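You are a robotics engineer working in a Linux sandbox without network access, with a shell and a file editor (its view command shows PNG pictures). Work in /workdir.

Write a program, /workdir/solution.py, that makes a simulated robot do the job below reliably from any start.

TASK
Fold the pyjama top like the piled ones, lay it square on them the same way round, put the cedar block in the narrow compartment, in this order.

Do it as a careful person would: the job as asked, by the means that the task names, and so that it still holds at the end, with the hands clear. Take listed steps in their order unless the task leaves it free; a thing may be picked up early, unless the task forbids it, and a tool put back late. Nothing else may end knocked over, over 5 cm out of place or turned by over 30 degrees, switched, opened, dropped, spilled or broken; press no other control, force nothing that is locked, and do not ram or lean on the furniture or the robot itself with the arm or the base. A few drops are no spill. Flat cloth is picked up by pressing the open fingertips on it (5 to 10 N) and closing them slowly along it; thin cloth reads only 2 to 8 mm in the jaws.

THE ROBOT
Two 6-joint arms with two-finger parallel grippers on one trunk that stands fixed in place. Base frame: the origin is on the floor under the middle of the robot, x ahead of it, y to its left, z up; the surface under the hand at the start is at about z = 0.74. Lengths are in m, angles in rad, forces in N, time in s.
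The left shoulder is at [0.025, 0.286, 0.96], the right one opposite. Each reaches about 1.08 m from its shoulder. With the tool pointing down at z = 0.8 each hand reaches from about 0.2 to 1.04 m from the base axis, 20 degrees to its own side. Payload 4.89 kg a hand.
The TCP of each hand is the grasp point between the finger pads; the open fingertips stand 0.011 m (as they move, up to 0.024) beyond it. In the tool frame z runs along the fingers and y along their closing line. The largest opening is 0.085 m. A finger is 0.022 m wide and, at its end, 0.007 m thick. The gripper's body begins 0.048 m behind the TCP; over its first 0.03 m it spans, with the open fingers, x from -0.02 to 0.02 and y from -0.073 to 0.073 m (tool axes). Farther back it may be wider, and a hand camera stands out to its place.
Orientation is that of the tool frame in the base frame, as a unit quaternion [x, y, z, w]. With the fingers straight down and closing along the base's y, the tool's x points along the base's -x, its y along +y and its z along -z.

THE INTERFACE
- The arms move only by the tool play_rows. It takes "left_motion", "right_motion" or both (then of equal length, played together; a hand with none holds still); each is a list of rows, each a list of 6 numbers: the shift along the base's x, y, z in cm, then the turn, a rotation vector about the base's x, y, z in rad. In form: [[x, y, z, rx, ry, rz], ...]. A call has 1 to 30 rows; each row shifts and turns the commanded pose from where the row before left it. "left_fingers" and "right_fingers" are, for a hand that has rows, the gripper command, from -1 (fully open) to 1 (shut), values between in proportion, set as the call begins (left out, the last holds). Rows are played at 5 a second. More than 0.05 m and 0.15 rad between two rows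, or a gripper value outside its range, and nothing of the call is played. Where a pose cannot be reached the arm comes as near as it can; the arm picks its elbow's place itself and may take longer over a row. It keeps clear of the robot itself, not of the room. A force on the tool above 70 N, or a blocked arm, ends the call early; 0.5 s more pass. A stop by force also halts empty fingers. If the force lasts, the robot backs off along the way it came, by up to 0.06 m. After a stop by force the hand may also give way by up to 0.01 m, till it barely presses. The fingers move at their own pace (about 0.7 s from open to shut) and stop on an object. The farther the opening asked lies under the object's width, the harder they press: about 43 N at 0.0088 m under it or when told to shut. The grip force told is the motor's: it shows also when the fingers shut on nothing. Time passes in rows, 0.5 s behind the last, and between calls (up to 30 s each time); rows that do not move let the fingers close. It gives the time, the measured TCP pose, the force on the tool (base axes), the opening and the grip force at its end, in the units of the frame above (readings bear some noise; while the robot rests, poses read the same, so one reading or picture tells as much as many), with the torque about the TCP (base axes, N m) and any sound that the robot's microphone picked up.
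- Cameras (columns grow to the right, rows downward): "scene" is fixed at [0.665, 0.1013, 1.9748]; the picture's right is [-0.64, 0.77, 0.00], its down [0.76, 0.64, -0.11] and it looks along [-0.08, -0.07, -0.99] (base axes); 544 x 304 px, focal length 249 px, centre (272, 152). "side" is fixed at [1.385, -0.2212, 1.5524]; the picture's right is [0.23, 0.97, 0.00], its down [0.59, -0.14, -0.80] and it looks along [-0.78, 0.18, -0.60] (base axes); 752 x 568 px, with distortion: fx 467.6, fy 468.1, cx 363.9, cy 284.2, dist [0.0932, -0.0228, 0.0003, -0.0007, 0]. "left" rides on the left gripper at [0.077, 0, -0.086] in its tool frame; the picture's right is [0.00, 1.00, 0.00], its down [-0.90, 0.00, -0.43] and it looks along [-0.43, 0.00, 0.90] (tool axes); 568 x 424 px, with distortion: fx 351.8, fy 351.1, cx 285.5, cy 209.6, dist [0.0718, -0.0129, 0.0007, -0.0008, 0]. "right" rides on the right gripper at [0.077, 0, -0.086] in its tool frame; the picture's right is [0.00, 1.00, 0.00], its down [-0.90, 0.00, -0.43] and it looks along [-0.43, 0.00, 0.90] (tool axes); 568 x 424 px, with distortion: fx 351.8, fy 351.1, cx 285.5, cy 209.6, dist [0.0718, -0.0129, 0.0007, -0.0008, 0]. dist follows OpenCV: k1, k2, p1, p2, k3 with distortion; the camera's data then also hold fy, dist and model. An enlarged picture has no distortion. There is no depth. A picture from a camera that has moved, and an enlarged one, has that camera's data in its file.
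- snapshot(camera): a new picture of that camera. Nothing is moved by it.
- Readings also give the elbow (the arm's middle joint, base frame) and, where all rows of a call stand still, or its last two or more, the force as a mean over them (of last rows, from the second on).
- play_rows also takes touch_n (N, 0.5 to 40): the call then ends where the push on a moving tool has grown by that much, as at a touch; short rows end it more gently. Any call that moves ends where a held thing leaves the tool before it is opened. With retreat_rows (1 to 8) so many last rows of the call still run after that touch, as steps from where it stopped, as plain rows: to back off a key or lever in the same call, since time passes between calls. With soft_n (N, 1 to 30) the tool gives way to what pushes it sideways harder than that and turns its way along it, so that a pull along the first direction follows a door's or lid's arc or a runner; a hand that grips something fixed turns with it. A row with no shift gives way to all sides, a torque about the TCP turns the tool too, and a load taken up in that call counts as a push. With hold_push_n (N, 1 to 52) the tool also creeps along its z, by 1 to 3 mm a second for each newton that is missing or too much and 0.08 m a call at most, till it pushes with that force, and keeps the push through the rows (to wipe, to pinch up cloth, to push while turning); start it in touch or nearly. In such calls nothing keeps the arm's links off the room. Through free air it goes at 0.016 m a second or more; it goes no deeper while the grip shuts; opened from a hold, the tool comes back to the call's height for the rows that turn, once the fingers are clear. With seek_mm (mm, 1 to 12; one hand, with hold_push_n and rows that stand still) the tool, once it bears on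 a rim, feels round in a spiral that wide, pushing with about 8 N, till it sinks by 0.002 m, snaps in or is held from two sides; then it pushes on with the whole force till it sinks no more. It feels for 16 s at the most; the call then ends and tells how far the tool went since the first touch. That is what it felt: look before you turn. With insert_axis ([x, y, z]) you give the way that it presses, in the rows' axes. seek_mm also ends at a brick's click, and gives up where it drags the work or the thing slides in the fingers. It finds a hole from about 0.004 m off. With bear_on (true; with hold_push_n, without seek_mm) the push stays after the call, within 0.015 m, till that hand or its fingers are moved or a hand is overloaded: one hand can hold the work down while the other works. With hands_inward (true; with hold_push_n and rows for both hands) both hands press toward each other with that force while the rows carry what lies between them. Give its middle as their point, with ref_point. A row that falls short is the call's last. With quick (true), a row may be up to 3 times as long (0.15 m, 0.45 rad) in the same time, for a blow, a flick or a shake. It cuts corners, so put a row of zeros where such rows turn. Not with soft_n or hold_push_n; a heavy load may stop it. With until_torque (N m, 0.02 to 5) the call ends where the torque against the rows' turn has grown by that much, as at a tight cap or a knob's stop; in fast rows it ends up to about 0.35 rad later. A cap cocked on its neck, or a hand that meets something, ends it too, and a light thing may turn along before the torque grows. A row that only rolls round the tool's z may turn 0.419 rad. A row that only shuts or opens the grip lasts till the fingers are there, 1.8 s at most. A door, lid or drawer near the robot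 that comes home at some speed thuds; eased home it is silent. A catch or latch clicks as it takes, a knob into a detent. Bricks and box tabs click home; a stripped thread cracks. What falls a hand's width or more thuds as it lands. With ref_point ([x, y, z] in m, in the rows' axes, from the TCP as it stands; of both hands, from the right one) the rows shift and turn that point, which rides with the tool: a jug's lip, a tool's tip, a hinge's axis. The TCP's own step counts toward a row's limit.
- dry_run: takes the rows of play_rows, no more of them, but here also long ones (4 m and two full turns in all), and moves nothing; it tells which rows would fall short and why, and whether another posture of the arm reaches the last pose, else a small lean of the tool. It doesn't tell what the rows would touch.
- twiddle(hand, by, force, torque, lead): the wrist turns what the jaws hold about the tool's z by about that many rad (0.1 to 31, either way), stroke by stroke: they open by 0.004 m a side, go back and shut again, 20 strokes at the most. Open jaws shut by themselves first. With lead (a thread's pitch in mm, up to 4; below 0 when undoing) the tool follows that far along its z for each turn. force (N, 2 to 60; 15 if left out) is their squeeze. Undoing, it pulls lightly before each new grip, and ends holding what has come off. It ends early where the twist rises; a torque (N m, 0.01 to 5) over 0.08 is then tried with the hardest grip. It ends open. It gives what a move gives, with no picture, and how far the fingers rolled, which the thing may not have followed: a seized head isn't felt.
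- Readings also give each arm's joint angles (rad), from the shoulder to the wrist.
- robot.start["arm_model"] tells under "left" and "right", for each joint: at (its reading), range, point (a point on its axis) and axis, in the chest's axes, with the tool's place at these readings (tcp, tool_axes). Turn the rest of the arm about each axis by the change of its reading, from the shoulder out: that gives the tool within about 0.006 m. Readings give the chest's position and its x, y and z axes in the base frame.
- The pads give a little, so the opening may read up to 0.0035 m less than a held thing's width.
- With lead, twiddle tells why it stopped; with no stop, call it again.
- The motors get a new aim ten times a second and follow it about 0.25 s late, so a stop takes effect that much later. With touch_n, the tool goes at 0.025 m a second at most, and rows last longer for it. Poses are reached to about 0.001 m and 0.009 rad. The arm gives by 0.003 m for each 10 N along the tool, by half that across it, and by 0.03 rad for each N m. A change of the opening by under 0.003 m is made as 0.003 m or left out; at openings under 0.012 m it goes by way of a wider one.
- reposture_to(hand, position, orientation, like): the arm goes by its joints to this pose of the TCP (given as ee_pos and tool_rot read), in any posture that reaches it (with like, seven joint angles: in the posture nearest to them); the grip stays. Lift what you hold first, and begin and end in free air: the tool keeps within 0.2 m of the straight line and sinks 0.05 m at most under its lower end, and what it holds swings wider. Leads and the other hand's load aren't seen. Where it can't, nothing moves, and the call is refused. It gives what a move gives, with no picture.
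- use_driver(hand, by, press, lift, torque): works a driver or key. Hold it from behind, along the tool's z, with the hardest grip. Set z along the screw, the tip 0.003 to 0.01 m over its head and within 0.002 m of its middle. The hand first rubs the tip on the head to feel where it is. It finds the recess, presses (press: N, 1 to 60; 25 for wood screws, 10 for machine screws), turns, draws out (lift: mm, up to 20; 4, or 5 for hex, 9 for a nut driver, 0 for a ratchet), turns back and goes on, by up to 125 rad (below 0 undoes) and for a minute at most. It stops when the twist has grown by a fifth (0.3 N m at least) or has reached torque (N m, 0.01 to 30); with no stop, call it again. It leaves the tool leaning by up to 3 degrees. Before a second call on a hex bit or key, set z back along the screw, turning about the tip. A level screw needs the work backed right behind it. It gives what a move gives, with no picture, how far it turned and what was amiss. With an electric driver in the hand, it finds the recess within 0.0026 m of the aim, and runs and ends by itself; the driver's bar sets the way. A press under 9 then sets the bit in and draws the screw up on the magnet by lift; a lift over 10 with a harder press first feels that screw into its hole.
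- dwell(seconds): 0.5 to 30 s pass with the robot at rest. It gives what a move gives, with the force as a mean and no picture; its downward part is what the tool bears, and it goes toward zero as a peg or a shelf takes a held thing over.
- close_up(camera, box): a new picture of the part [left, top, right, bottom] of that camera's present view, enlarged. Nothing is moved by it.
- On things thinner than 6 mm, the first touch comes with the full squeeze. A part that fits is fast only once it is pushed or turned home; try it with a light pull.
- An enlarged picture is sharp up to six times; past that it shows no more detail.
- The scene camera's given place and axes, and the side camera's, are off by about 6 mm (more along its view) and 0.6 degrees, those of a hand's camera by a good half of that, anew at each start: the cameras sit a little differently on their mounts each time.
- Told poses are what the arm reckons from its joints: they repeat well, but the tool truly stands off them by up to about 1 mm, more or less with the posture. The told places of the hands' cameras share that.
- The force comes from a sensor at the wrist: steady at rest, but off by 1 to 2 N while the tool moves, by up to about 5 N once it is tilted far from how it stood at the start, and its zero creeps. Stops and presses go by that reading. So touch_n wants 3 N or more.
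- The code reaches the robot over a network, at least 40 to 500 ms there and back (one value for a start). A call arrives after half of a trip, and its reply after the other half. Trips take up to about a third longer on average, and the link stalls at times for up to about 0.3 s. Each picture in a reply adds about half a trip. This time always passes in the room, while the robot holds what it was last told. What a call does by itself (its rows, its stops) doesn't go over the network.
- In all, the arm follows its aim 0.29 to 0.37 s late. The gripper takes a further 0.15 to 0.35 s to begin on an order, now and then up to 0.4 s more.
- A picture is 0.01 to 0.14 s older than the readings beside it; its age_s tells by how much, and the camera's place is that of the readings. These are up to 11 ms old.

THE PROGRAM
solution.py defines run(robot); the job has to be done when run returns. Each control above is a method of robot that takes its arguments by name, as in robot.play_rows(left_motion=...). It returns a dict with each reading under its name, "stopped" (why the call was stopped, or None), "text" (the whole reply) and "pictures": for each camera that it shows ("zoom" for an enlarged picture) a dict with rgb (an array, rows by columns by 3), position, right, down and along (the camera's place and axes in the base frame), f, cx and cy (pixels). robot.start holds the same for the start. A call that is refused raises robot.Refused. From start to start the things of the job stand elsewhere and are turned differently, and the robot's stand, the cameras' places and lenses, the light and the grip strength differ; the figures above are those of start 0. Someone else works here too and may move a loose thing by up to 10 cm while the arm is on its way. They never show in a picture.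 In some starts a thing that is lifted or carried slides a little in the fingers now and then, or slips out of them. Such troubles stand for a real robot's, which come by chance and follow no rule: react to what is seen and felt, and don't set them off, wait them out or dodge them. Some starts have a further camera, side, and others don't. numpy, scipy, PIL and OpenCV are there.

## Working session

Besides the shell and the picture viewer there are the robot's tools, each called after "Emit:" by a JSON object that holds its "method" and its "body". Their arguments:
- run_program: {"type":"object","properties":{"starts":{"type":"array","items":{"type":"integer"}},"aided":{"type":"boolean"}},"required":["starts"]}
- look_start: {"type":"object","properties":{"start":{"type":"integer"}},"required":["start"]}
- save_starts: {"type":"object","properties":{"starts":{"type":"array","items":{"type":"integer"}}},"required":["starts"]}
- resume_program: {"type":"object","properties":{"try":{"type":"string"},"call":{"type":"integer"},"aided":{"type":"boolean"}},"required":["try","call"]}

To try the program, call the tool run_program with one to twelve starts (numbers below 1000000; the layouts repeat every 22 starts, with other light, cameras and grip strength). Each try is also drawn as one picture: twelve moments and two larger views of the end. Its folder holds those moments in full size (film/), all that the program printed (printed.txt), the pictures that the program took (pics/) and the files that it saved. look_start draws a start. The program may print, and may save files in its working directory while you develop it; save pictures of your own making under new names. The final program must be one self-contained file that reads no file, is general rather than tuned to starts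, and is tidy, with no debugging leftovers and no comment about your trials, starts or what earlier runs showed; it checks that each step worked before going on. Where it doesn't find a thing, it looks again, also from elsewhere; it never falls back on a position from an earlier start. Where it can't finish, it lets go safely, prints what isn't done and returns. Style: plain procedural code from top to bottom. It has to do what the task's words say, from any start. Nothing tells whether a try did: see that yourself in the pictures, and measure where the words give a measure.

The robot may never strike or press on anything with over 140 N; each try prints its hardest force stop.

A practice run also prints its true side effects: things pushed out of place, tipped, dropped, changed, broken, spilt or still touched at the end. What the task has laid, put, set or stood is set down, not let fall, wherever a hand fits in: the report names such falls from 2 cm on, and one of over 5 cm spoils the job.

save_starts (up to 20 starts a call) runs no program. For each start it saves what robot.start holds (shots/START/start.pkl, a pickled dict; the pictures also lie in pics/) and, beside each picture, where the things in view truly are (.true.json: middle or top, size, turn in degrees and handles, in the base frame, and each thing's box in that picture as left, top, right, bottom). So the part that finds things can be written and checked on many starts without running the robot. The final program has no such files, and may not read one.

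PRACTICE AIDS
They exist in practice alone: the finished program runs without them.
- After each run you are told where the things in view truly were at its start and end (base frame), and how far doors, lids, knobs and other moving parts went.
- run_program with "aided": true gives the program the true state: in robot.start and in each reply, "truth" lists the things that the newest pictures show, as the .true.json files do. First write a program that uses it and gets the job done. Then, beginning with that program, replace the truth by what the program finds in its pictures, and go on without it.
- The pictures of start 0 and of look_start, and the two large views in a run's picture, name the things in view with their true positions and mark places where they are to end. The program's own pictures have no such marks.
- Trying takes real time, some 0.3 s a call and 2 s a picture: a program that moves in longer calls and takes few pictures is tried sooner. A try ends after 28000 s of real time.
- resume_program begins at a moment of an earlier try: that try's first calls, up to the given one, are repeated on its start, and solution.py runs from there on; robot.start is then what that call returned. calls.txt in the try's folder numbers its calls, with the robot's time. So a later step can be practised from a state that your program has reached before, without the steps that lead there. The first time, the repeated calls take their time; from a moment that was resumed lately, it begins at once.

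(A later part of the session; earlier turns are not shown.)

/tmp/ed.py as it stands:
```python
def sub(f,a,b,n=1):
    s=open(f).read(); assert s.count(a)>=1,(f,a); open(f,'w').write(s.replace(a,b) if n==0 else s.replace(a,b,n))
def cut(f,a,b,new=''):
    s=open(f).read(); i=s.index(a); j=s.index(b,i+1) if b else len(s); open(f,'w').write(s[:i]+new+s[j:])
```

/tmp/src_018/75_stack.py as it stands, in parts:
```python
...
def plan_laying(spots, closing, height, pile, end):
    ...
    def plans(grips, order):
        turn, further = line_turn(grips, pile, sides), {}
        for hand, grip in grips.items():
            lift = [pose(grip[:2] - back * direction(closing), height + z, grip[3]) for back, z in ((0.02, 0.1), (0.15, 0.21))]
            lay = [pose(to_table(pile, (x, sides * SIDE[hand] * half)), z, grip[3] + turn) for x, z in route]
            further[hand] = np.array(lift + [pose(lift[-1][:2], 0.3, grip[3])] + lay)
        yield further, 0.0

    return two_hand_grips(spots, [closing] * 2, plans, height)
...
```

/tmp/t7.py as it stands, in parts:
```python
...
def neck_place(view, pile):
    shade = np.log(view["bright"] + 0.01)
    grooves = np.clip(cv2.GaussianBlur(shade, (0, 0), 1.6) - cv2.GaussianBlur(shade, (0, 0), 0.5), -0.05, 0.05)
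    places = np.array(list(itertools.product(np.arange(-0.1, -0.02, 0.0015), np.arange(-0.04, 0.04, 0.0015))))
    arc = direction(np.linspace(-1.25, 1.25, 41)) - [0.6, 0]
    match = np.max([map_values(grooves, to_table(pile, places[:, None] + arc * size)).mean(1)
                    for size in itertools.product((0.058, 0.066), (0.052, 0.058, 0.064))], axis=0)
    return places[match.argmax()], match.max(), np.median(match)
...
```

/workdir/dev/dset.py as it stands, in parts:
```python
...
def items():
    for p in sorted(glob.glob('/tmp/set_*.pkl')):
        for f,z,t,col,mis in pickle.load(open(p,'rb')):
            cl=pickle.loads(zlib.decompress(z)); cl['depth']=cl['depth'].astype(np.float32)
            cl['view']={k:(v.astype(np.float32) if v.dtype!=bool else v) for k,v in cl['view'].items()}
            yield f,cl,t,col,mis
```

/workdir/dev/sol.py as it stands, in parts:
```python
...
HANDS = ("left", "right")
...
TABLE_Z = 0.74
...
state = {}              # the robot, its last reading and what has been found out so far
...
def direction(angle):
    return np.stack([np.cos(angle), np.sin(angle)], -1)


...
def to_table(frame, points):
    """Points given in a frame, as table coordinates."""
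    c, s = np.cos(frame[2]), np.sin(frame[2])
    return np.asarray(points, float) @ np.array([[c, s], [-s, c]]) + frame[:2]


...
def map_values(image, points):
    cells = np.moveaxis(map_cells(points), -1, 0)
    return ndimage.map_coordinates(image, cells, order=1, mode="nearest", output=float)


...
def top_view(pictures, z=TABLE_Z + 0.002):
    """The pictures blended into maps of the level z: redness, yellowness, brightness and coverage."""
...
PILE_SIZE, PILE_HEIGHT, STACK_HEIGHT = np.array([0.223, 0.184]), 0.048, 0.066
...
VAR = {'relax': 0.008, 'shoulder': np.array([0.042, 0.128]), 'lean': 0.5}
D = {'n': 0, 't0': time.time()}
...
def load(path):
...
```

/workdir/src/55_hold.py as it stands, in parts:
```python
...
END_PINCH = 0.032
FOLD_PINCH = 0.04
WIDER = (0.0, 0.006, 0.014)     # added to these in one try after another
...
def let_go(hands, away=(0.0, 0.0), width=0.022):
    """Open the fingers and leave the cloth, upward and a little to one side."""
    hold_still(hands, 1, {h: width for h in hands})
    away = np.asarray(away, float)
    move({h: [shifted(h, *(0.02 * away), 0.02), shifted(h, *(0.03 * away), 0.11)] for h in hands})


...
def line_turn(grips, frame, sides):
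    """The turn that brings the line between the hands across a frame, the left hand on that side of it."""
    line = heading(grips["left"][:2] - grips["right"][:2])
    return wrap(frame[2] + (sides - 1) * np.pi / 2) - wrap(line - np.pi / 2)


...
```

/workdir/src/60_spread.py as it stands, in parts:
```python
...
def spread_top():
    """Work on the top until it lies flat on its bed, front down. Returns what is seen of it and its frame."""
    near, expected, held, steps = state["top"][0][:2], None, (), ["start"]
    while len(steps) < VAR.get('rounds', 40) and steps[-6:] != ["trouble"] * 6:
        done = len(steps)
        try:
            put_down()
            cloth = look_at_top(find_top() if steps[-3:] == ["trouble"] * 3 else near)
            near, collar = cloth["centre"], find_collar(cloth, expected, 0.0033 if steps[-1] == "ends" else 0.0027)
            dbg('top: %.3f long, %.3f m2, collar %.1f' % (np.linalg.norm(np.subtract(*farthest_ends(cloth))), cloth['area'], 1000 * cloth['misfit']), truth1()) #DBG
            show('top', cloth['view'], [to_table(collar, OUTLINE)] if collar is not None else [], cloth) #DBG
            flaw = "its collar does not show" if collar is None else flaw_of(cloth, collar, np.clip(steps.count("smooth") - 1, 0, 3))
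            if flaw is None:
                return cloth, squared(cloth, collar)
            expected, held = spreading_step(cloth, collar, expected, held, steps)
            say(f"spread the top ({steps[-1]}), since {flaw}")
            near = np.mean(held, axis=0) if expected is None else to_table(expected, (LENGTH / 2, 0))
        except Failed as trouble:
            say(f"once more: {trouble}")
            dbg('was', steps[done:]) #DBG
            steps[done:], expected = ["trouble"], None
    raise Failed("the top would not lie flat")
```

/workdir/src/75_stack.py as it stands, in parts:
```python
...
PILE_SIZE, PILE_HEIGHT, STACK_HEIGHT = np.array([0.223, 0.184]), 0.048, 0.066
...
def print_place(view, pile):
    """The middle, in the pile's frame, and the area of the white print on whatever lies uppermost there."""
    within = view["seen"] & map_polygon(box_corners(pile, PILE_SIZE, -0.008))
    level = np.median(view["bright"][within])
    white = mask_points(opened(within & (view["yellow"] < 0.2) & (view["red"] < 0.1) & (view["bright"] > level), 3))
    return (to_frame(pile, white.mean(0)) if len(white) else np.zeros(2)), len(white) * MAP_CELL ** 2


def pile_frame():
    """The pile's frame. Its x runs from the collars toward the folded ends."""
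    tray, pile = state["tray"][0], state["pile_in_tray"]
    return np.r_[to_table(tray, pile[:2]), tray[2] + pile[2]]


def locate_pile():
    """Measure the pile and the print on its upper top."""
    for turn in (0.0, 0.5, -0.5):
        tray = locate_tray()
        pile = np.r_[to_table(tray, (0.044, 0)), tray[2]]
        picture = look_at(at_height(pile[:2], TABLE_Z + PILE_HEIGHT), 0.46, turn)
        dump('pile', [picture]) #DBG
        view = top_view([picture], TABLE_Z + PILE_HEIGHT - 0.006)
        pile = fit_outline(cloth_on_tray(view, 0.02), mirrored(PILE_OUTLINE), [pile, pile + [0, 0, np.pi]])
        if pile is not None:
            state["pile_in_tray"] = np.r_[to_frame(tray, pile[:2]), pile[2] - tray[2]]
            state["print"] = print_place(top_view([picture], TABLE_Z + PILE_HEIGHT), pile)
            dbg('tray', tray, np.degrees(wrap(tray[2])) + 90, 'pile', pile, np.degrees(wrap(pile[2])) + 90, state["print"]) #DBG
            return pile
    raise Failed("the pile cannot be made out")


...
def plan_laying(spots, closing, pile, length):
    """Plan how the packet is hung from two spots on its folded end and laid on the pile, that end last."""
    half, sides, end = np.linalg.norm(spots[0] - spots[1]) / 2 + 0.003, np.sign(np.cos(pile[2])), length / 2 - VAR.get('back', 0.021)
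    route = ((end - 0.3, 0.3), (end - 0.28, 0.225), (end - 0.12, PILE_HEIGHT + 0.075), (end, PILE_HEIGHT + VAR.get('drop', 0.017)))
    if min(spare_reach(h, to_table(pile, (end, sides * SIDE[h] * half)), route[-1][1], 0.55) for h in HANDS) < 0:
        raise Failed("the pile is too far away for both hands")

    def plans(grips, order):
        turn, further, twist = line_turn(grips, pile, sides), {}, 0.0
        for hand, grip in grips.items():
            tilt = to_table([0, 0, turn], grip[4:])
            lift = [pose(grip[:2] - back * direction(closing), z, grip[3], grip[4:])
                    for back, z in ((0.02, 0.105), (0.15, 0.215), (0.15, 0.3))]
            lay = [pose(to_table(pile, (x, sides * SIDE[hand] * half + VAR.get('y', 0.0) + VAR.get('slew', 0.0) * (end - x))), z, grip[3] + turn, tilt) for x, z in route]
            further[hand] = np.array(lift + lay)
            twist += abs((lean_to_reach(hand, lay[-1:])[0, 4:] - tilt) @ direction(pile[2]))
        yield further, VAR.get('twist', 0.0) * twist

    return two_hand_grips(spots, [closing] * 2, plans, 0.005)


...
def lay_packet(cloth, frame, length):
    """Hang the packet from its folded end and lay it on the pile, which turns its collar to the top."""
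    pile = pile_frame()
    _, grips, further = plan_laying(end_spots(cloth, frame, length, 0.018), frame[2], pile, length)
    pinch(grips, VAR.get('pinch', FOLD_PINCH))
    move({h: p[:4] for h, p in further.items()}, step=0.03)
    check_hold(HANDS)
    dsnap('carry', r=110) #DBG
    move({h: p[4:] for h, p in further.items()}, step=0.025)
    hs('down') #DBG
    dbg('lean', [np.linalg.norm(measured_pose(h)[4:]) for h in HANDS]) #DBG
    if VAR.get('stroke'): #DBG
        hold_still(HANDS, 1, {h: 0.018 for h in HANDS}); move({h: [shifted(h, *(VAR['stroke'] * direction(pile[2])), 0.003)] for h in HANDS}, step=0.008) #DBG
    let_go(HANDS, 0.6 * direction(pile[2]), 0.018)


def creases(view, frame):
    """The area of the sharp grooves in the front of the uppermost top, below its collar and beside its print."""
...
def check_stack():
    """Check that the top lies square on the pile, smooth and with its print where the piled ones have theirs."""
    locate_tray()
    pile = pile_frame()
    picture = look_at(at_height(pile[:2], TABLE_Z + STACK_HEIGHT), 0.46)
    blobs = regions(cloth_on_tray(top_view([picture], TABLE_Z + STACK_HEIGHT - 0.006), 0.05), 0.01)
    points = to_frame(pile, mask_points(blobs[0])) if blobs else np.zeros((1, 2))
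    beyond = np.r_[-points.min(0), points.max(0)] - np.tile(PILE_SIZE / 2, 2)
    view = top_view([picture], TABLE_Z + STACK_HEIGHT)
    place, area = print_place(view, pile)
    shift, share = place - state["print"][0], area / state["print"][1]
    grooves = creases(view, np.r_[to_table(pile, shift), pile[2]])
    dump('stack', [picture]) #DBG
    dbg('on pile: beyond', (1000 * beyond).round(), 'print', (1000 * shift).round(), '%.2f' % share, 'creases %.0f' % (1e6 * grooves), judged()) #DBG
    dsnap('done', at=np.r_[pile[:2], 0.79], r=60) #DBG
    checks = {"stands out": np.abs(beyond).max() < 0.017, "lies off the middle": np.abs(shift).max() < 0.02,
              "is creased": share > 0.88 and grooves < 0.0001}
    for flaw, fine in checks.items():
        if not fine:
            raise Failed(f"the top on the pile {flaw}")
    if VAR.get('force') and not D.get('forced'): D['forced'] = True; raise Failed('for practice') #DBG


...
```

```bash
cd /workdir; cat > /tmp/e.py <<'EOF'
import sys; sys.path.insert(0,'/tmp')
from ed import *
f='/workdir/src/75_stack.py'
sub(f,'''def pile_frame():''','''def neck_place(view, pile):
    """Where, in the pile's frame, the curved seam of the uppermost top's neckline lies."""
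    shade = np.log(view["bright"] + 0.01)
    grooves = np.clip(cv2.GaussianBlur(shade, (0, 0), 1.6) - cv2.GaussianBlur(shade, (0, 0), 0.5), -0.05, 0.05)
    places = np.array(list(itertools.product(np.arange(-0.1, -0.02, 0.0015), np.arange(-0.04, 0.04, 0.0015))))
    arc = direction(np.linspace(-1.25, 1.25, 41)) - [0.6, 0]
    match = np.max([map_values(grooves, to_table(pile, places[:, None] + arc * size)).mean(1)
                    for size in itertools.product((0.058, 0.066), (0.052, 0.058, 0.064))], axis=0)
    return places[match.argmax()]


def pile_frame():''')
sub(f,'''"""Measure the pile and the print on its upper top."""''','''"""Measure the pile, and the print and the neckline of its upper top."""''')
sub(f,'''            state["print"] = print_place(top_view([picture], TABLE_Z + PILE_HEIGHT), pile)
''','''            view = top_view([picture], TABLE_Z + PILE_HEIGHT)
            state["print"], state["neck"] = print_place(view, pile), neck_place(view, pile)
''')
sub(f,'''state["print"]) #DBG''','''state["print"], state["neck"]) #DBG''')
sub(f,'''"""Check that the top lies square on the pile, smooth and with its print where the piled ones have theirs."""''','''"""Check that the top lies square on the pile and smooth, its print and collar where the piled ones have theirs."""''')
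sub(f,'''    grooves = creases(view''','''    neck = neck_place(view, pile) - state["neck"]
    grooves = creases(view''')
sub(f,"""'%.2f' % share,""","""'%.2f' % share, 'neck', (1000 * neck).round(),""")
sub(f,'''              "is creased":''','''              "has its collar off the middle": np.abs(neck).max() < 0.022, "is creased":''')
sub(f,"VAR.get('back', 0.021)","VAR.get('back', 0.019)")
sub(f,"VAR.get('y', 0.0)","VAR.get('y', 0.003)")
sub(f,"VAR.get('slew', 0.0)","VAR.get('slew', 0.03)")
sub(f,"turn, further, twist = line_turn(grips, pile, sides), {}, 0.0","turn, further = line_turn(grips, pile, sides), {}")
cut(f,"            twist += abs","\n    return two_hand_grips","        yield further, 0.0\n")
cut(f,"    if VAR.get('stroke')","    let_go(HANDS, 0.6")
sub(f,"VAR.get('pinch', FOLD_PINCH)","VAR.get('pinch', FOLD_PINCH)")
sub('/workdir/src/55_hold.py',"FOLD_PINCH = 0.04","FOLD_PINCH = 0.03")
EOF
python3 /tmp/e.py; sed -n '/^def plan_laying/,/^def tray_place/p' src/75_stack.py; for r in runs/018_start*; do echo $r; grep -E "on pile|lean|tray .* pile" $r/log.txt | cut -c1-260 | head -4; done
```

```text
def plan_laying(spots, closing, pile, length):
    """Plan how the packet is hung from two spots on its folded end and laid on the pile, that end last."""
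    half, sides, end = np.linalg.norm(spots[0] - spots[1]) / 2 + 0.003, np.sign(np.cos(pile[2])), length / 2 - VAR.get('back', 0.019)
    route = ((end - 0.3, 0.3), (end - 0.28, 0.225), (end - 0.12, PILE_HEIGHT + 0.075), (end, PILE_HEIGHT + VAR.get('drop', 0.017)))
    if min(spare_reach(h, to_table(pile, (end, sides * SIDE[h] * half)), route[-1][1], 0.55) for h in HANDS) < 0:
        raise Failed("the pile is too far away for both hands")

    def plans(grips, order):
        turn, further = line_turn(grips, pile, sides), {}
        for hand, grip in grips.items():
            tilt = to_table([0, 0, turn], grip[4:])
            lift = [pose(grip[:2] - back * direction(closing), z, grip[3], grip[4:])
                    for back, z in ((0.02, 0.105), (0.15, 0.215), (0.15, 0.3))]
            lay = [pose(to_table(pile, (x, sides * SIDE[hand] * half + VAR.get('y', 0.003) + VAR.get('slew', 0.03) * (end - x))), z, grip[3] + turn, tilt) for x, z in route]
            further[hand] = np.array(lift + lay)
        yield further, 0.0

    return two_hand_grips(spots, [closing] * 2, plans, 0.005)


def tray_place_for(spots, closing, length):
runs/018_start0
[  40  25.8] tray [0.7342 0.3278 0.0737] 94.22276626726176 pile [0.7778 0.3272 0.1043] 95.97661874764097 (array([ 0.0561, -0.0087]), 0.002588)
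runs/018_start1
[  52  32.2] tray [ 0.8325  0.2828 -0.0425] 87.56735075636348 pile [ 0.8744  0.2756 -0.017 ] 89.02493186483574 (array([ 0.0569, -0.0074]), 0.0029679999999999997)
runs/018_start14
[  40  25.5] tray [0.856  0.3783 0.0079] 90.4515981573522 pile [0.8971 0.3731 0.0403] 92.31103384773733 (array([ 0.0574, -0.0078]), 0.0022559999999999998)
[1705 320.8] tray [0.6366 0.3759 0.0222] 91.2701378891505 pile [0.6801 0.3722 0.0594] 93.40322506362271 (array([ 0.0563, -0.0079]), 0.002464)
[1942 347.7] lean [0.004473495358566395, 0.5033332546092577]
[1993 359.6] on pile: beyond [-8.3859 12.8147 13.3199 -3.7118] print [13.1129  1.9083] 0.98 creases 652 [{'centre': [0.707, 0.366, 0.8], 'corners': [[0.804, 0.299, 0.812], [0.792, 0.455, 0.809], [0.605, 0.454, 0.792], [0.603, 0.286, 0.801]], 'top_z': 0.821, 'o
runs/018_start15
[  37  22.7] tray [0.899  0.3356 0.0698] 93.99713097777348 pile [0.9409 0.3329 0.0961] 95.50586319193133 (array([ 0.0575, -0.0078]), 0.002548)
[2689 486.7] tray [0.6807 0.3225 0.0708] 94.05612653901086 pile [0.7251 0.3211 0.108 ] 96.18807087524641 (array([ 0.0568, -0.0087]), 0.002652)
[2843 510.6] lean [0.0028278639645636467, 0.5355078691996364]
[2873 520.3] on pile: beyond [-10.1874   9.2362  16.8825   1.3448] print [11.0043  0.0628] 1.06 creases 28 [{'centre': [0.749, 0.323, 0.8], 'corners': [[0.857, 0.254, 0.81], [0.839, 0.415, 0.809], [0.628, 0.389, 0.797], [0.662, 0.215, 0.796]], 'top_z': 0.82, '
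runs/018_start16
[  39  19.7] tray [ 0.5229 -0.3393  3.2128] -85.92288003786797 pile [ 0.4764 -0.3385  3.2515] -83.70040392143079 (array([ 0.0578, -0.0046]), 0.002712)
[1609 267.6] tray [ 0.5226 -0.3392  3.2134] -85.88485671111312 pile [ 0.4764 -0.3384  3.2502] -83.7764404878339 (array([ 0.0578, -0.0045]), 0.002728)
[1964 291.2] lean [0.007211381396432291, 0.004471967514041536]
[2009 303.5] on pile: beyond [-6.0852 10.611   5.3456 -2.0384] print [-2.665  -1.2794] 1.10 creases 32 [{'centre': [0.464, -0.336, 0.801], 'corners': [[0.361, -0.268, 0.8], [0.376, -0.431, 0.807], [0.582, -0.411, 0.806], [0.548, -0.23, 0.797]], 'top_z': 0.821,
runs/018_start18
[  38  20.7] tray [ 0.4394 -0.4881  3.128 ] 269.2235723328483 pile [ 0.3949 -0.4839  3.1573] -89.09910082083954 (array([ 0.0563, -0.009 ]), 0.0028439999999999997)
[2090 354.3] tray [ 0.5766 -0.4905  3.124 ] 268.9899587931832 pile [ 0.5325 -0.488   3.163 ] -88.77603912333439 (array([ 0.0566, -0.0103]), 0.002708)
[2411 381.6] lean [0.0899003554206178, 0.004472584726887389]
[2449 394.2] on pile: beyond [-0.4709  3.619   4.1856  8.4768] print [-17.3077  15.1875] 1.10 creases 4 [{'centre': [0.523, -0.489, 0.801], 'corners': [[0.427, -0.566, 0.812], [0.625, -0.584, 0.804], [0.635, -0.4, 0.814], [0.431, -0.396, 0.802]], 'top_z': 0.82
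runs/018_start19
[  47  29.7] tray [ 0.6834 -0.3294  3.2211] -85.44512008845237 pile [ 0.639  -0.3288  3.2524] -83.65349696972427 (array([ 0.0575, -0.0042]), 0.002544)
runs/018_start2
[  46  25.5] tray [0.771 0.336 0.11 ] 96.30455212360286 pile [0.8132 0.3366 0.14  ] 98.0220330344858 (array([ 0.0569, -0.0075]), 0.002536)
[1579 298.0] tray [0.6506 0.3227 0.1003] 95.74509426243671 pile [0.6939 0.3233 0.1332] 97.6308624989122 (array([ 0.0565, -0.0078]), 0.002656)
[1818 324.8] lean [0.003998855158255477, 0.428480145963481]
[1870 336.3] on pile: beyond [ 8.9028  9.7642 10.5981 -1.4721] print [-5.7286  1.2454] 1.04 creases 220 [{'centre': [0.714, 0.319, 0.8], 'corners': [[0.823, 0.258, 0.806], [0.798, 0.421, 0.807], [0.581, 0.374, 0.792], [0.626, 0.208, 0.796]], 'top_z': 0.819, 'o
runs/018_start3
[  38  24.0] tray [ 0.7289  0.295  -0.0873] 84.99863390802604 pile [ 0.7719  0.286  -0.0547] 86.86653460934525 (array([ 0.0562, -0.0086]), 0.00278)
runs/018_start5
[  37  23.4] tray [0.7659 0.4401 0.0513] 92.94101085049196 pile [0.8089 0.4377 0.0802] 94.5977889044452 (array([ 0.0564, -0.0088]), 0.002444)
[1538 289.2] tray [0.5668 0.427  0.0446] 92.55369628272992 pile [0.6102 0.4246 0.0812] 94.65224856424437 (array([ 0.0567, -0.0087]), 0.002532)
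[1771 314.8] lean [0.004472582490141951, 0.47094531523410366]
[1811 326.0] on pile: beyond [-5.9797 12.2418 11.4345  0.9037] print [ -9.5043 -11.4535] 1.02 creases 0 [{'centre': [0.627, 0.421, 0.8], 'corners': [[0.732, 0.349, 0.802], [0.715, 0.517, 0.807], [0.509, 0.501, 0.812], [0.539, 0.315, 0.811]], 'top_z': 0.82, 'ow
runs/018_start7
[  35  19.5] tray [0.7283 0.2877 0.0126] 90.72346618367122 pile [0.7732 0.2846 0.0441] 92.52420413661193 (array([ 0.057 , -0.0084]), 0.002732)
[1880 325.9] tray [0.689  0.286  0.0167] 90.95424162871004 pile [0.7339 0.2834 0.0523] 92.99526696352217 (array([ 0.0564, -0.009 ]), 0.0027359999999999997)
[2154 348.7] lean [0.0028282159590169364, 0.3970461927215379]
[2194 358.5] on pile: beyond [-1.0648 10.9965 11.9394  2.6959] print [-1.3475 -0.2904] 1.02 creases 12 [{'centre': [0.751, 0.28, 0.8], 'corners': [[0.856, 0.21, 0.813], [0.841, 0.379, 0.809], [0.63, 0.358, 0.795], [0.649, 0.183, 0.809]], 'top_z': 0.818, 'own_c
runs/018_start8
[  41  26.6] tray [ 0.446  -0.2928  3.1488] -89.58439412190455 pile [ 0.4009 -0.2887  3.1808] -87.7553921313316 (array([ 0.0568, -0.0079]), 0.00242)
```

```bash
cd /workdir; python3 - <<'EOF'
import json,glob
for s in (0,2,14,16):
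    f=glob.glob(f'shots/{s}/pics/*scene*.true.json')
    t=json.load(open(f[0])); t=t['things'] if isinstance(t,dict) else t
    for x in t: print(s,{k:v for k,v in x.items() if k!='box'})
EOF
```

```text
0 {'name': 'yellow pyjama top', 'centre': [0.598, -0.488, 0.775], 'corners': [[0.691, -0.556, 0.744], [0.584, -0.382, 0.748], [0.485, -0.434, 0.742], [0.551, -0.546, 0.749]], 'top_z': 0.864, 'own_corners': [[0.665, -0.516, 0.742], [0.611, -0.495, 0.741], [0.591, -0.39, 0.745], [0.635, -0.569, 0.741]], 'lies_open': 0.18, 'neck': [0.512, -0.435, 0.742]}
0 {'name': 'cedar block', 'centre': [0.757, 0.507, 0.751], 'size': [0.07, 0.038, 0.022], 'yaw': -177.0, 'tilt': 0, 'foot_top_z': [0.74, 0.762]}
0 {'name': 'narrow compartment', 'top': [0.61, 0.318, 0.746], 'size': [0.2, 0.064], 'yaw': 94.0}
0 {'name': 'folded pyjama top', 'centre': [0.778, 0.327, 0.777], 'size': [0.189, 0.229, 0.021], 'yaw': 95.0, 'tilt': 0, 'foot_top_z': [0.767, 0.788]}
0 {'name': 'linen tray', 'centre': [0.734, 0.327, 0.751], 'size': [0.22, 0.33, 0.022], 'yaw': 94.0, 'tilt': 0, 'foot_top_z': [0.74, 0.762]}
0 {'name': 'folded pyjama top', 'centre': [0.764, 0.331, 0.756], 'size': [0.189, 0.229, 0.021], 'yaw': 93.0, 'tilt': 0, 'foot_top_z': [0.744, 0.768]}
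2 {'name': 'yellow pyjama top', 'centre': [0.629, -0.488, 0.775], 'corners': [[0.745, -0.493, 0.744], [0.56, -0.406, 0.748], [0.505, -0.504, 0.742], [0.649, -0.557, 0.75]], 'top_z': 0.864, 'own_corners': [[0.7, -0.474, 0.742], [0.644, -0.487, 0.741], [0.57, -0.409, 0.745], [0.705, -0.535, 0.741]], 'lies_open': 0.18, 'neck': [0.529, -0.49, 0.742]}
2 {'name': 'cedar block', 'centre': [0.869, 0.548, 0.751], 'size': [0.07, 0.038, 0.022], 'yaw': -152.0, 'tilt': 0, 'foot_top_z': [0.74, 0.762]}
2 {'name': 'narrow compartment', 'top': [0.649, 0.321, 0.746], 'size': [0.2, 0.064], 'yaw': 96.0}
2 {'name': 'folded pyjama top', 'centre': [0.817, 0.337, 0.777], 'size': [0.189, 0.229, 0.021], 'yaw': 98.0, 'tilt': 0, 'foot_top_z': [0.767, 0.788]}
2 {'name': 'linen tray', 'centre': [0.773, 0.335, 0.751], 'size': [0.22, 0.33, 0.022], 'yaw': 96.0, 'tilt': 0, 'foot_top_z': [0.74, 0.762]}
2 {'name': 'folded pyjama top', 'centre': [0.804, 0.339, 0.756], 'size': [0.189, 0.229, 0.021], 'yaw': 95.0, 'tilt': 0, 'foot_top_z': [0.744, 0.768]}
14 {'name': 'yellow pyjama top', 'centre': [0.682, -0.467, 0.775], 'corners': [[0.796, -0.451, 0.744], [0.598, -0.4, 0.747], [0.563, -0.507, 0.742], [0.714, -0.531, 0.75]], 'top_z': 0.864, 'own_corners': [[0.749, -0.44, 0.742], [0.696, -0.463, 0.741], [0.608, -0.401, 0.745], [0.765, -0.499, 0.741]], 'lies_open': 0.19, 'neck': [0.583, -0.489, 0.742]}
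14 {'name': 'cedar block', 'centre': [0.909, 0.545, 0.751], 'size': [0.07, 0.038, 0.022], 'yaw': -159.0, 'tilt': 0, 'foot_top_z': [0.74, 0.762]}
14 {'name': 'narrow compartment', 'top': [0.732, 0.378, 0.746], 'size': [0.2, 0.064], 'yaw': 90.0}
14 {'name': 'linen tray', 'centre': [0.856, 0.378, 0.751], 'size': [0.22, 0.33, 0.022], 'yaw': 90.0, 'tilt': 0, 'foot_top_z': [0.74, 0.762]}
14 {'name': 'folded pyjama top', 'centre': [0.9, 0.375, 0.777], 'size': [0.189, 0.229, 0.021], 'yaw': 91.0, 'tilt': 0, 'foot_top_z': [0.767, 0.788]}
16 {'name': 'yellow pyjama top', 'centre': [0.691, 0.517, 0.775], 'corners': [[0.576, 0.506, 0.744], [0.771, 0.446, 0.748], [0.812, 0.55, 0.742], [0.662, 0.582, 0.75]], 'top_z': 0.864, 'own_corners': [[0.623, 0.493, 0.742], [0.677, 0.513, 0.741], [0.761, 0.447, 0.745], [0.61, 0.553, 0.741]], 'lies_open': 0.19, 'neck': [0.791, 0.533, 0.742]}
16 {'name': 'cedar block', 'centre': [0.451, -0.559, 0.751], 'size': [0.07, 0.038, 0.022], 'yaw': 67.0, 'tilt': 0, 'foot_top_z': [0.74, 0.762]}
16 {'name': 'narrow compartment', 'top': [0.647, -0.331, 0.746], 'size': [0.2, 0.064], 'yaw': -86.0}
16 {'name': 'folded pyjama top', 'centre': [0.479, -0.34, 0.777], 'size': [0.189, 0.229, 0.021], 'yaw': -85.0, 'tilt': 0, 'foot_top_z': [0.767, 0.788]}
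16 {'name': 'folded pyjama top', 'centre': [0.492, -0.343, 0.756], 'size': [0.189, 0.229, 0.021], 'yaw': -87.0, 'tilt': 0, 'foot_top_z': [0.744, 0.768]}
16 {'name': 'linen tray', 'centre': [0.523, -0.34, 0.751], 'size': [0.22, 0.33, 0.022], 'yaw': -86.0, 'tilt': 0, 'foot_top_z': [0.74, 0.762]}
```

```bash
cd /workdir; cat > /tmp/e.py <<'EOF'
import sys; sys.path.insert(0,'/tmp')
from ed import *
f='/workdir/src/75_stack.py'
sub(f,"VAR.get('back', 0.019)","VAR.get('back', 0.021)")
sub(f,"if VAR.get('force') and not D.get('forced'):","if state['reading']['time'] < VAR.get('force', 0) and not D.get('forced'):")
sub('/workdir/src/60_spread.py',"        done = len(steps)\n","        done = len(steps)\n        if state['reading']['time'] > VAR.get('cap', 1e9): break #DBG\n")
EOF
python3 /tmp/e.py; cat > dev/variants.py <<'EOF'
VAR['rounds'] = 40
VAR['cap'] = 600
VAR['force'] = 400 if D['start'] % 2 else 0
VAR['pinch'] = 0.03 if D['start'] % 4 < 2 else 0.026
EOF
python3 dev/build.py; grep -n "VAR" src/*.py | grep -v 95_dbg | cut -c1-150; cat dev/plans.sh
```

```text
src/60_spread.py:220:    while len(steps) < VAR.get('rounds', 40) and steps[-6:] != ["trouble"] * 6:
src/60_spread.py:222:        if state['reading']['time'] > VAR.get('cap', 1e9): break #DBG
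src/75_stack.py:127:    half, sides, end = np.linalg.norm(spots[0] - spots[1]) / 2 + 0.003, np.sign(np.cos(pile[2])), length / 2 - VAR.get('back', 0.0
src/75_stack.py:128:    route = ((end - 0.3, 0.3), (end - 0.28, 0.225), (end - 0.12, PILE_HEIGHT + 0.075), (end, PILE_HEIGHT + VAR.get('drop', 0.017))
src/75_stack.py:138:            lay = [pose(to_table(pile, (x, sides * SIDE[hand] * half + VAR.get('y', 0.003) + VAR.get('slew', 0.03) * (end - x))), 
src/75_stack.py:157:        if options[-1][0] > VAR.get('enough', 0.015):
src/75_stack.py:169:    pinch(grips, VAR.get('pinch', FOLD_PINCH))
src/75_stack.py:209:    if state['reading']['time'] < VAR.get('force', 0) and not D.get('forced'): D['forced'] = True; raise Failed('for practice') #D
src/75_stack.py:261:    for attempt in range(VAR.get('folds', 6)):
cd /workdir; (python3 dev/t_plans.py 0 1 2 3 4 5 6 7 8 9 > /tmp/a.txt 2>&1 &  python3 dev/t_plans.py 10 11 12 13 14 15 16 17 18 19 > /tmp/b.txt 2>&1; wait); cat /tmp/a.txt /tmp/b.txt | sed -e 's/ m0\.[0-9]*//g' -e 's/ |//g' -e 's/ 0\.\([0-9][0-9]\)/ .\1/g' | paste - - | tr -s ' \t' ' '
```

```bash
cd /workdir; time python3 dev/t_plans.py 0 19 2>&1 | cut -c1-250; python3 - <<'EOF'
import sys,glob; sys.path.insert(0,'/workdir/dev')
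from states import *
import sol
f=glob.glob('/workdir/runs/018_start16/d*_stack.pkl')[0]
pics=load(f); print(neck_place(top_view(pics,TABLE_Z+STACK_HEIGHT),pile_frame()))
f='/workdir/runs/018_start16/d04_pile.pkl'
pics=load(f); print(neck_place(top_view(pics,TABLE_Z+PILE_HEIGHT),np.array([0.4764,-0.3385,3.2515])))
EOF
```

```text
0.2s s0 near 0.21 pile [0.78 0.33 0.09] bed [ 0.76 -0.1   3.14] room 0.067 cross [ 0.5   0.   -1.57] draw 0.06
     resh 0.03 m0.000 | cross 0.02 m0.000 | crossF 0.02 m0.000 | bedF -0.10 m0.000 | smooth 0.03 m0.000 | hem 0.04 m0.000 | s0 0.04 m0.000 | s1 0.04 m0.000 | fh 0.03 m0.000 | lay 0.03 m0.000
16.8s s19 near 0.46 pile [ 0.64 -0.33 -3.04] bed [0.5  0.03 0.  ] room -0.048 cross [ 0.69 -0.07  1.57] draw 0.00
     resh 0.03 m0.000 | cross 0.02 m0.000 | crossF 0.02 m0.000 | bedF -0.10 m0.000 | smooth 0.03 m0.000 | hem 0.04 m0.000 | s0 -0.06 m0.000 | s1 -0.05 m0.000 | fh -0.01 m0.000 | lay 0.03 m0.000
[-0.0655 -0.0085]
[-0.061 -0.001]
real	0m22.185s
user	0m22.067s
sys	0m0.124s
```

Emit:
{"method": "run_program", "body": {"starts": [41,22,23,25,30,26,33,28,31,34,35,39], "aided": true}}

```text
start 41: the program ran to its end; ended at 633 s after 319 calls; force stops 0; side effects: none; picture: runs/023_start41/film.png
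truly, at the start (base frame, m): yellow pyjama top middle [0.913, 0.532, 0.775], its own corners (two of the hem, then the upper outer ends) [[0.841, 0.525, 0.742], [0.898, 0.533, 0.741], [0.964, 0.448, 0.745], [0.842, 0.586, 0.741]], the middle of its top edge [1.013, 0.525, 0.742], 19% lying open; cedar block middle [0.708, -0.509, 0.751], turned 178.0 degrees; narrow compartment top [0.805, -0.319, 0.746], turned -86.0 degrees; folded pyjama top middle [0.637, -0.329, 0.777], turned -84.0 degrees; folded pyjama top middle [0.651, -0.333, 0.756], turned -87.0 degrees; linen tray middle [0.681, -0.329, 0.751], turned -86.0 degrees
truly, at the end (base frame, m): yellow pyjama top middle [0.688, 0.039, 0.768], its own corners (two of the hem, then the upper outer ends) [[0.702, 0.102, 0.742], [0.605, 0.027, 0.742], [0.745, 0.041, 0.745], [0.724, 0.063, 0.754]], the middle of its top edge [0.756, 0.005, 0.754], 17% lying open; cedar block middle [0.708, -0.509, 0.751], turned 178.0 degrees; narrow compartment top [0.805, -0.319, 0.746], turned -86.0 degrees

start 22: the program ran to its end; ended at 630 s after 320 calls; force stops 0; side effects: none; picture: runs/023_start22/film.png
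truly, at the start (base frame, m): yellow pyjama top middle [0.598, -0.488, 0.775], its own corners (two of the hem, then the upper outer ends) [[0.665, -0.516, 0.742], [0.611, -0.495, 0.741], [0.591, -0.39, 0.745], [0.635, -0.569, 0.741]], the middle of its top edge [0.512, -0.435, 0.742], 18% lying open; cedar block middle [0.757, 0.507, 0.751], turned -177.0 degrees; narrow compartment top [0.61, 0.318, 0.746], turned 94.0 degrees; folded pyjama top middle [0.778, 0.327, 0.777], turned 95.0 degrees; linen tray middle [0.734, 0.327, 0.751], turned 94.0 degrees; folded pyjama top middle [0.764, 0.331, 0.756], turned 93.0 degrees
truly, at the end (base frame, m): yellow pyjama top middle [0.581, -0.205, 0.752], its own corners (two of the hem, then the upper outer ends) [[0.63, -0.468, 0.744], [0.68, -0.211, 0.748], [0.596, 0.007, 0.748], [0.64, -0.134, 0.756]], the middle of its top edge [0.516, -0.059, 0.742], 39% lying open; cedar block middle [0.757, 0.507, 0.751], turned -177.0 degrees; narrow compartment top [0.609, 0.318, 0.746], turned 94.0 degrees

start 23: the program ran to its end; ended at 461 s after 222 calls; force stops 0; side effects: none; picture: runs/023_start23/film.png
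truly, at the start (base frame, m): yellow pyjama top middle [0.632, -0.548, 0.775], its own corners (two of the hem, then the upper outer ends) [[0.704, -0.542, 0.742], [0.647, -0.548, 0.741], [0.582, -0.462, 0.745], [0.701, -0.603, 0.741]], the middle of its top edge [0.532, -0.538, 0.742], 19% lying open; cedar block middle [0.78, 0.496, 0.751], turned -72.0 degrees; narrow compartment top [0.707, 0.287, 0.746], turned 87.0 degrees; linen tray middle [0.831, 0.281, 0.751], turned 87.0 degrees; folded pyjama top middle [0.875, 0.276, 0.777], turned 88.0 degrees; folded pyjama top middle [0.865, 0.286, 0.756], turned 86.0 degrees
truly, at the end (base frame, m): yellow pyjama top middle [0.879, 0.274, 0.8], its own corners (two of the hem, then the upper outer ends) [[0.791, 0.236, 0.793], [0.799, 0.346, 0.798], [0.833, 0.238, 0.8], [0.837, 0.317, 0.806]], the middle of its top edge [0.763, 0.259, 0.788], 28% lying open; cedar block middle [0.708, 0.289, 0.757], turned -93.0 degrees; narrow compartment top [0.709, 0.287, 0.746], turned 87.0 degrees

start 25: the program ran to its end; ended at 624 s after 285 calls; force stops 0; side effects: none; picture: runs/023_start25/film.png
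truly, at the start (base frame, m): yellow pyjama top middle [0.624, -0.555, 0.775], its own corners (two of the hem, then the upper outer ends) [[0.694, -0.571, 0.742], [0.638, -0.56, 0.741], [0.601, -0.459, 0.745], [0.674, -0.629, 0.741]], the middle of its top edge [0.53, -0.517, 0.742], 19% lying open; cedar block middle [0.718, 0.519, 0.751], turned 102.0 degrees; narrow compartment top [0.603, 0.305, 0.746], turned 84.0 degrees; folded pyjama top middle [0.77, 0.286, 0.777], turned 86.0 degrees; linen tray middle [0.727, 0.293, 0.751], turned 84.0 degrees; folded pyjama top middle [0.761, 0.298, 0.756], turned 83.0 degrees
truly, at the end (base frame, m): yellow pyjama top middle [0.576, -0.115, 0.771], its own corners (two of the hem, then the upper outer ends) [[0.542, -0.145, 0.744], [0.634, -0.093, 0.741], [0.527, -0.108, 0.741], [0.519, -0.086, 0.762]], the middle of its top edge [0.47, -0.135, 0.756], 18% lying open; cedar block middle [0.718, 0.519, 0.751], turned 102.0 degrees; narrow compartment top [0.603, 0.305, 0.746], turned 84.0 degrees

start 30: the program ran to its end; ended at 636 s after 322 calls; force stops 0; side effects: none; picture: runs/023_start30/film.png
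truly, at the start (base frame, m): yellow pyjama top middle [0.651, 0.547, 0.775], its own corners (two of the hem, then the upper outer ends) [[0.583, 0.523, 0.742], [0.637, 0.543, 0.741], [0.721, 0.477, 0.745], [0.57, 0.583, 0.741]], the middle of its top edge [0.751, 0.563, 0.742], 19% lying open; cedar block middle [0.471, -0.505, 0.751], turned -152.0 degrees; narrow compartment top [0.569, -0.292, 0.746], turned -90.0 degrees; folded pyjama top middle [0.401, -0.289, 0.777], turned -89.0 degrees; folded pyjama top middle [0.412, -0.297, 0.756], turned -91.0 degrees; linen tray middle [0.445, -0.292, 0.751], turned -90.0 degrees
truly, at the end (base frame, m): yellow pyjama top middle [0.524, 0.047, 0.771], its own corners (two of the hem, then the upper outer ends) [[0.456, 0.053, 0.742], [0.496, -0.023, 0.741], [0.51, -0.001, 0.741], [0.559, 0.014, 0.741]], the middle of its top edge [0.597, 0.064, 0.742], 16% lying open; cedar block middle [0.471, -0.505, 0.751], turned -152.0 degrees; narrow compartment top [0.569, -0.291, 0.746], turned -91.0 degrees; folded pyjama top middle [0.401, -0.286, 0.777], turned -89.0 degrees

start 26: the program ran to its end; ended at 631 s after 302 calls; force stops 0; side effects: none; picture: runs/023_start26/film.png
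truly, at the start (base frame, m): yellow pyjama top middle [0.768, 0.512, 0.775], its own corners (two of the hem, then the upper outer ends) [[0.696, 0.511, 0.742], [0.754, 0.514, 0.741], [0.812, 0.423, 0.745], [0.703, 0.572, 0.741]], the middle of its top edge [0.868, 0.495, 0.742], 19% lying open; cedar block middle [0.575, -0.606, 0.751], turned -8.0 degrees; narrow compartment top [0.672, -0.396, 0.746], turned -95.0 degrees; folded pyjama top middle [0.504, -0.378, 0.777], turned -94.0 degrees; folded pyjama top middle [0.514, -0.39, 0.756], turned -96.0 degrees; linen tray middle [0.548, -0.385, 0.751], turned -95.0 degrees
truly, at the end (base frame, m): yellow pyjama top middle [0.525, 0.055, 0.744], its own corners (two of the hem, then the upper outer ends) [[0.759, 0.154, 0.742], [0.725, -0.141, 0.75], [0.411, -0.159, 0.742], [0.478, 0.282, 0.741]], the middle of its top edge [0.333, 0.084, 0.742], 93% lying open; cedar block middle [0.575, -0.606, 0.751], turned -8.0 degrees; narrow compartment top [0.672, -0.396, 0.746], turned -95.0 degrees; folded pyjama top middle [0.504, -0.378, 0.777], turned -94.0 degrees; folded pyjama top middle [0.514, -0.39, 0.756], turned -96.0 degrees

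start 33: the program ran to its end; ended at 630 s after 273 calls; force stops 0; side effects: none; picture: runs/023_start33/film.png
truly, at the start (base frame, m): yellow pyjama top middle [0.676, 0.383, 0.775], its own corners (two of the hem, then the upper outer ends) [[0.604, 0.394, 0.742], [0.661, 0.387, 0.741], [0.705, 0.289, 0.745], [0.621, 0.453, 0.741]], the middle of its top edge [0.771, 0.351, 0.742], 19% lying open; cedar block middle [0.412, -0.663, 0.751], turned 157.0 degrees; narrow compartment top [0.555, -0.489, 0.746], turned -94.0 degrees
truly, at the end (base frame, m): yellow pyjama top middle [0.485, 0.115, 0.747], its own corners (two of the hem, then the upper outer ends) [[0.491, 0.063, 0.741], [0.402, -0.129, 0.741], [0.689, 0.014, 0.746], [0.462, 0.323, 0.754]], the middle of its top edge [0.589, 0.254, 0.742], 62% lying open; cedar block middle [0.412, -0.663, 0.751], turned 157.0 degrees; narrow compartment top [0.554, -0.489, 0.746], turned -94.0 degrees; folded pyjama top middle [0.386, -0.473, 0.777], turned -93.0 degrees; folded pyjama top middle [0.396, -0.484, 0.756], turned -96.0 degrees; linen tray middle [0.43, -0.479, 0.751], turned -94.0 degrees

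start 28: the program ran to its end; ended at 792 s after 387 calls; force stops 0; side effects: none; picture: runs/023_start28/film.png
truly, at the start (base frame, m): yellow pyjama top middle [0.663, -0.431, 0.775], its own corners (two of the hem, then the upper outer ends) [[0.735, -0.431, 0.742], [0.677, -0.433, 0.741], [0.62, -0.342, 0.745], [0.727, -0.492, 0.741]], the middle of its top edge [0.563, -0.413, 0.742], 19% lying open; cedar block middle [0.879, 0.585, 0.751], turned -122.0 degrees; narrow compartment top [0.746, 0.394, 0.746], turned 84.0 degrees
truly, at the end (base frame, m): yellow pyjama top middle [0.923, 0.376, 0.8], its own corners (two of the hem, then the upper outer ends) [[0.829, 0.341, 0.797], [0.814, 0.435, 0.792], [0.894, 0.311, 0.802], [0.895, 0.429, 0.804]], the middle of its top edge [0.812, 0.391, 0.789], 27% lying open; cedar block middle [0.746, 0.396, 0.757], turned -96.0 degrees; narrow compartment top [0.747, 0.395, 0.746], turned 84.0 degrees

start 31: the program ran to its end; ended at 630 s after 306 calls; force stops 0; side effects: none; picture: runs/023_start31/film.png
truly, at the start (base frame, m): yellow pyjama top middle [0.616, -0.599, 0.775], its own corners (two of the hem, then the upper outer ends) [[0.688, -0.592, 0.742], [0.631, -0.599, 0.741], [0.564, -0.515, 0.745], [0.687, -0.653, 0.741]], the middle of its top edge [0.516, -0.592, 0.742], 19% lying open; cedar block middle [0.721, 0.424, 0.751], turned 148.0 degrees; narrow compartment top [0.616, 0.248, 0.746], turned 86.0 degrees; folded pyjama top middle [0.783, 0.233, 0.777], turned 87.0 degrees; linen tray middle [0.74, 0.239, 0.751], turned 86.0 degrees; folded pyjama top middle [0.773, 0.244, 0.756], turned 85.0 degrees
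truly, at the end (base frame, m): yellow pyjama top middle [0.538, -0.218, 0.751], its own corners (two of the hem, then the upper outer ends) [[0.339, -0.19, 0.746], [0.349, -0.295, 0.742], [0.684, -0.21, 0.772], [0.563, -0.162, 0.741]], the middle of its top edge [0.718, -0.259, 0.742], 60% lying open; cedar block middle [0.721, 0.424, 0.751], turned 148.0 degrees; narrow compartment top [0.616, 0.248, 0.746], turned 86.0 degrees

start 34: the program ran to its end; ended at 360 s after 205 calls; force stops 0; side effects: none; picture: runs/023_start34/film.png
truly, at the start (base frame, m): yellow pyjama top middle [0.513, -0.531, 0.775], its own corners (two of the hem, then the upper outer ends) [[0.584, -0.515, 0.742], [0.528, -0.529, 0.741], [0.452, -0.453, 0.745], [0.59, -0.576, 0.741]], the middle of its top edge [0.413, -0.535, 0.742], 19% lying open; cedar block middle [0.753, 0.514, 0.751], turned -87.0 degrees; narrow compartment top [0.595, 0.343, 0.746], turned 89.0 degrees; folded pyjama top middle [0.764, 0.336, 0.777], turned 90.0 degrees; linen tray middle [0.72, 0.34, 0.751], turned 89.0 degrees; folded pyjama top middle [0.753, 0.345, 0.756], turned 87.0 degrees
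truly, at the end (base frame, m): yellow pyjama top middle [0.763, 0.342, 0.799], its own corners (two of the hem, then the upper outer ends) [[0.661, 0.302, 0.796], [0.669, 0.414, 0.797], [0.715, 0.299, 0.796], [0.726, 0.385, 0.803]], the middle of its top edge [0.653, 0.333, 0.794], 28% lying open; cedar block middle [0.592, 0.346, 0.757], turned 89.0 degrees; narrow compartment top [0.595, 0.345, 0.746], turned 89.0 degrees

start 35: the program ran to its end; ended at 624 s after 285 calls; force stops 0; side effects: none; picture: runs/023_start35/film.png
truly, at the start (base frame, m): yellow pyjama top middle [0.676, -0.509, 0.775], its own corners (two of the hem, then the upper outer ends) [[0.748, -0.498, 0.742], [0.691, -0.508, 0.741], [0.62, -0.428, 0.745], [0.749, -0.559, 0.741]], the middle of its top edge [0.575, -0.507, 0.742], 19% lying open; cedar block middle [0.855, 0.533, 0.751], turned 10.0 degrees; narrow compartment top [0.694, 0.347, 0.746], turned 87.0 degrees; linen tray middle [0.818, 0.341, 0.751], turned 87.0 degrees
truly, at the end (base frame, m): yellow pyjama top middle [0.477, -0.239, 0.756], its own corners (two of the hem, then the upper outer ends) [[0.488, -0.182, 0.76], [0.59, -0.042, 0.742], [0.388, -0.105, 0.752], [0.449, -0.477, 0.758]], the middle of its top edge [0.416, -0.262, 0.742], 37% lying open; cedar block middle [0.855, 0.533, 0.751], turned 10.0 degrees; narrow compartment top [0.694, 0.347, 0.746], turned 87.0 degrees

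start 39: the program ran to its end; ended at 614 s after 268 calls; force stops 0; side effects: none; picture: runs/023_start39/film.png
truly, at the start (base frame, m): yellow pyjama top middle [0.574, -0.513, 0.775], its own corners (two of the hem, then the upper outer ends) [[0.643, -0.492, 0.742], [0.588, -0.51, 0.741], [0.506, -0.44, 0.745], [0.653, -0.552, 0.741]], the middle of its top edge [0.474, -0.525, 0.742], 18% lying open; cedar block middle [0.836, 0.532, 0.751], turned 65.0 degrees; narrow compartment top [0.691, 0.341, 0.746], turned 88.0 degrees; linen tray middle [0.815, 0.337, 0.751], turned 88.0 degrees; folded pyjama top middle [0.859, 0.332, 0.777], turned 90.0 degrees; folded pyjama top middle [0.848, 0.341, 0.756], turned 87.0 degrees
truly, at the end (base frame, m): yellow pyjama top middle [0.607, -0.201, 0.751], its own corners (two of the hem, then the upper outer ends) [[0.605, -0.482, 0.745], [0.689, -0.296, 0.741], [0.553, 0.013, 0.749], [0.565, -0.215, 0.742]], the middle of its top edge [0.606, -0.039, 0.746], 44% lying open; cedar block middle [0.836, 0.532, 0.751], turned 65.0 degrees; narrow compartment top [0.688, 0.34, 0.746], turned 88.0 degrees
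```

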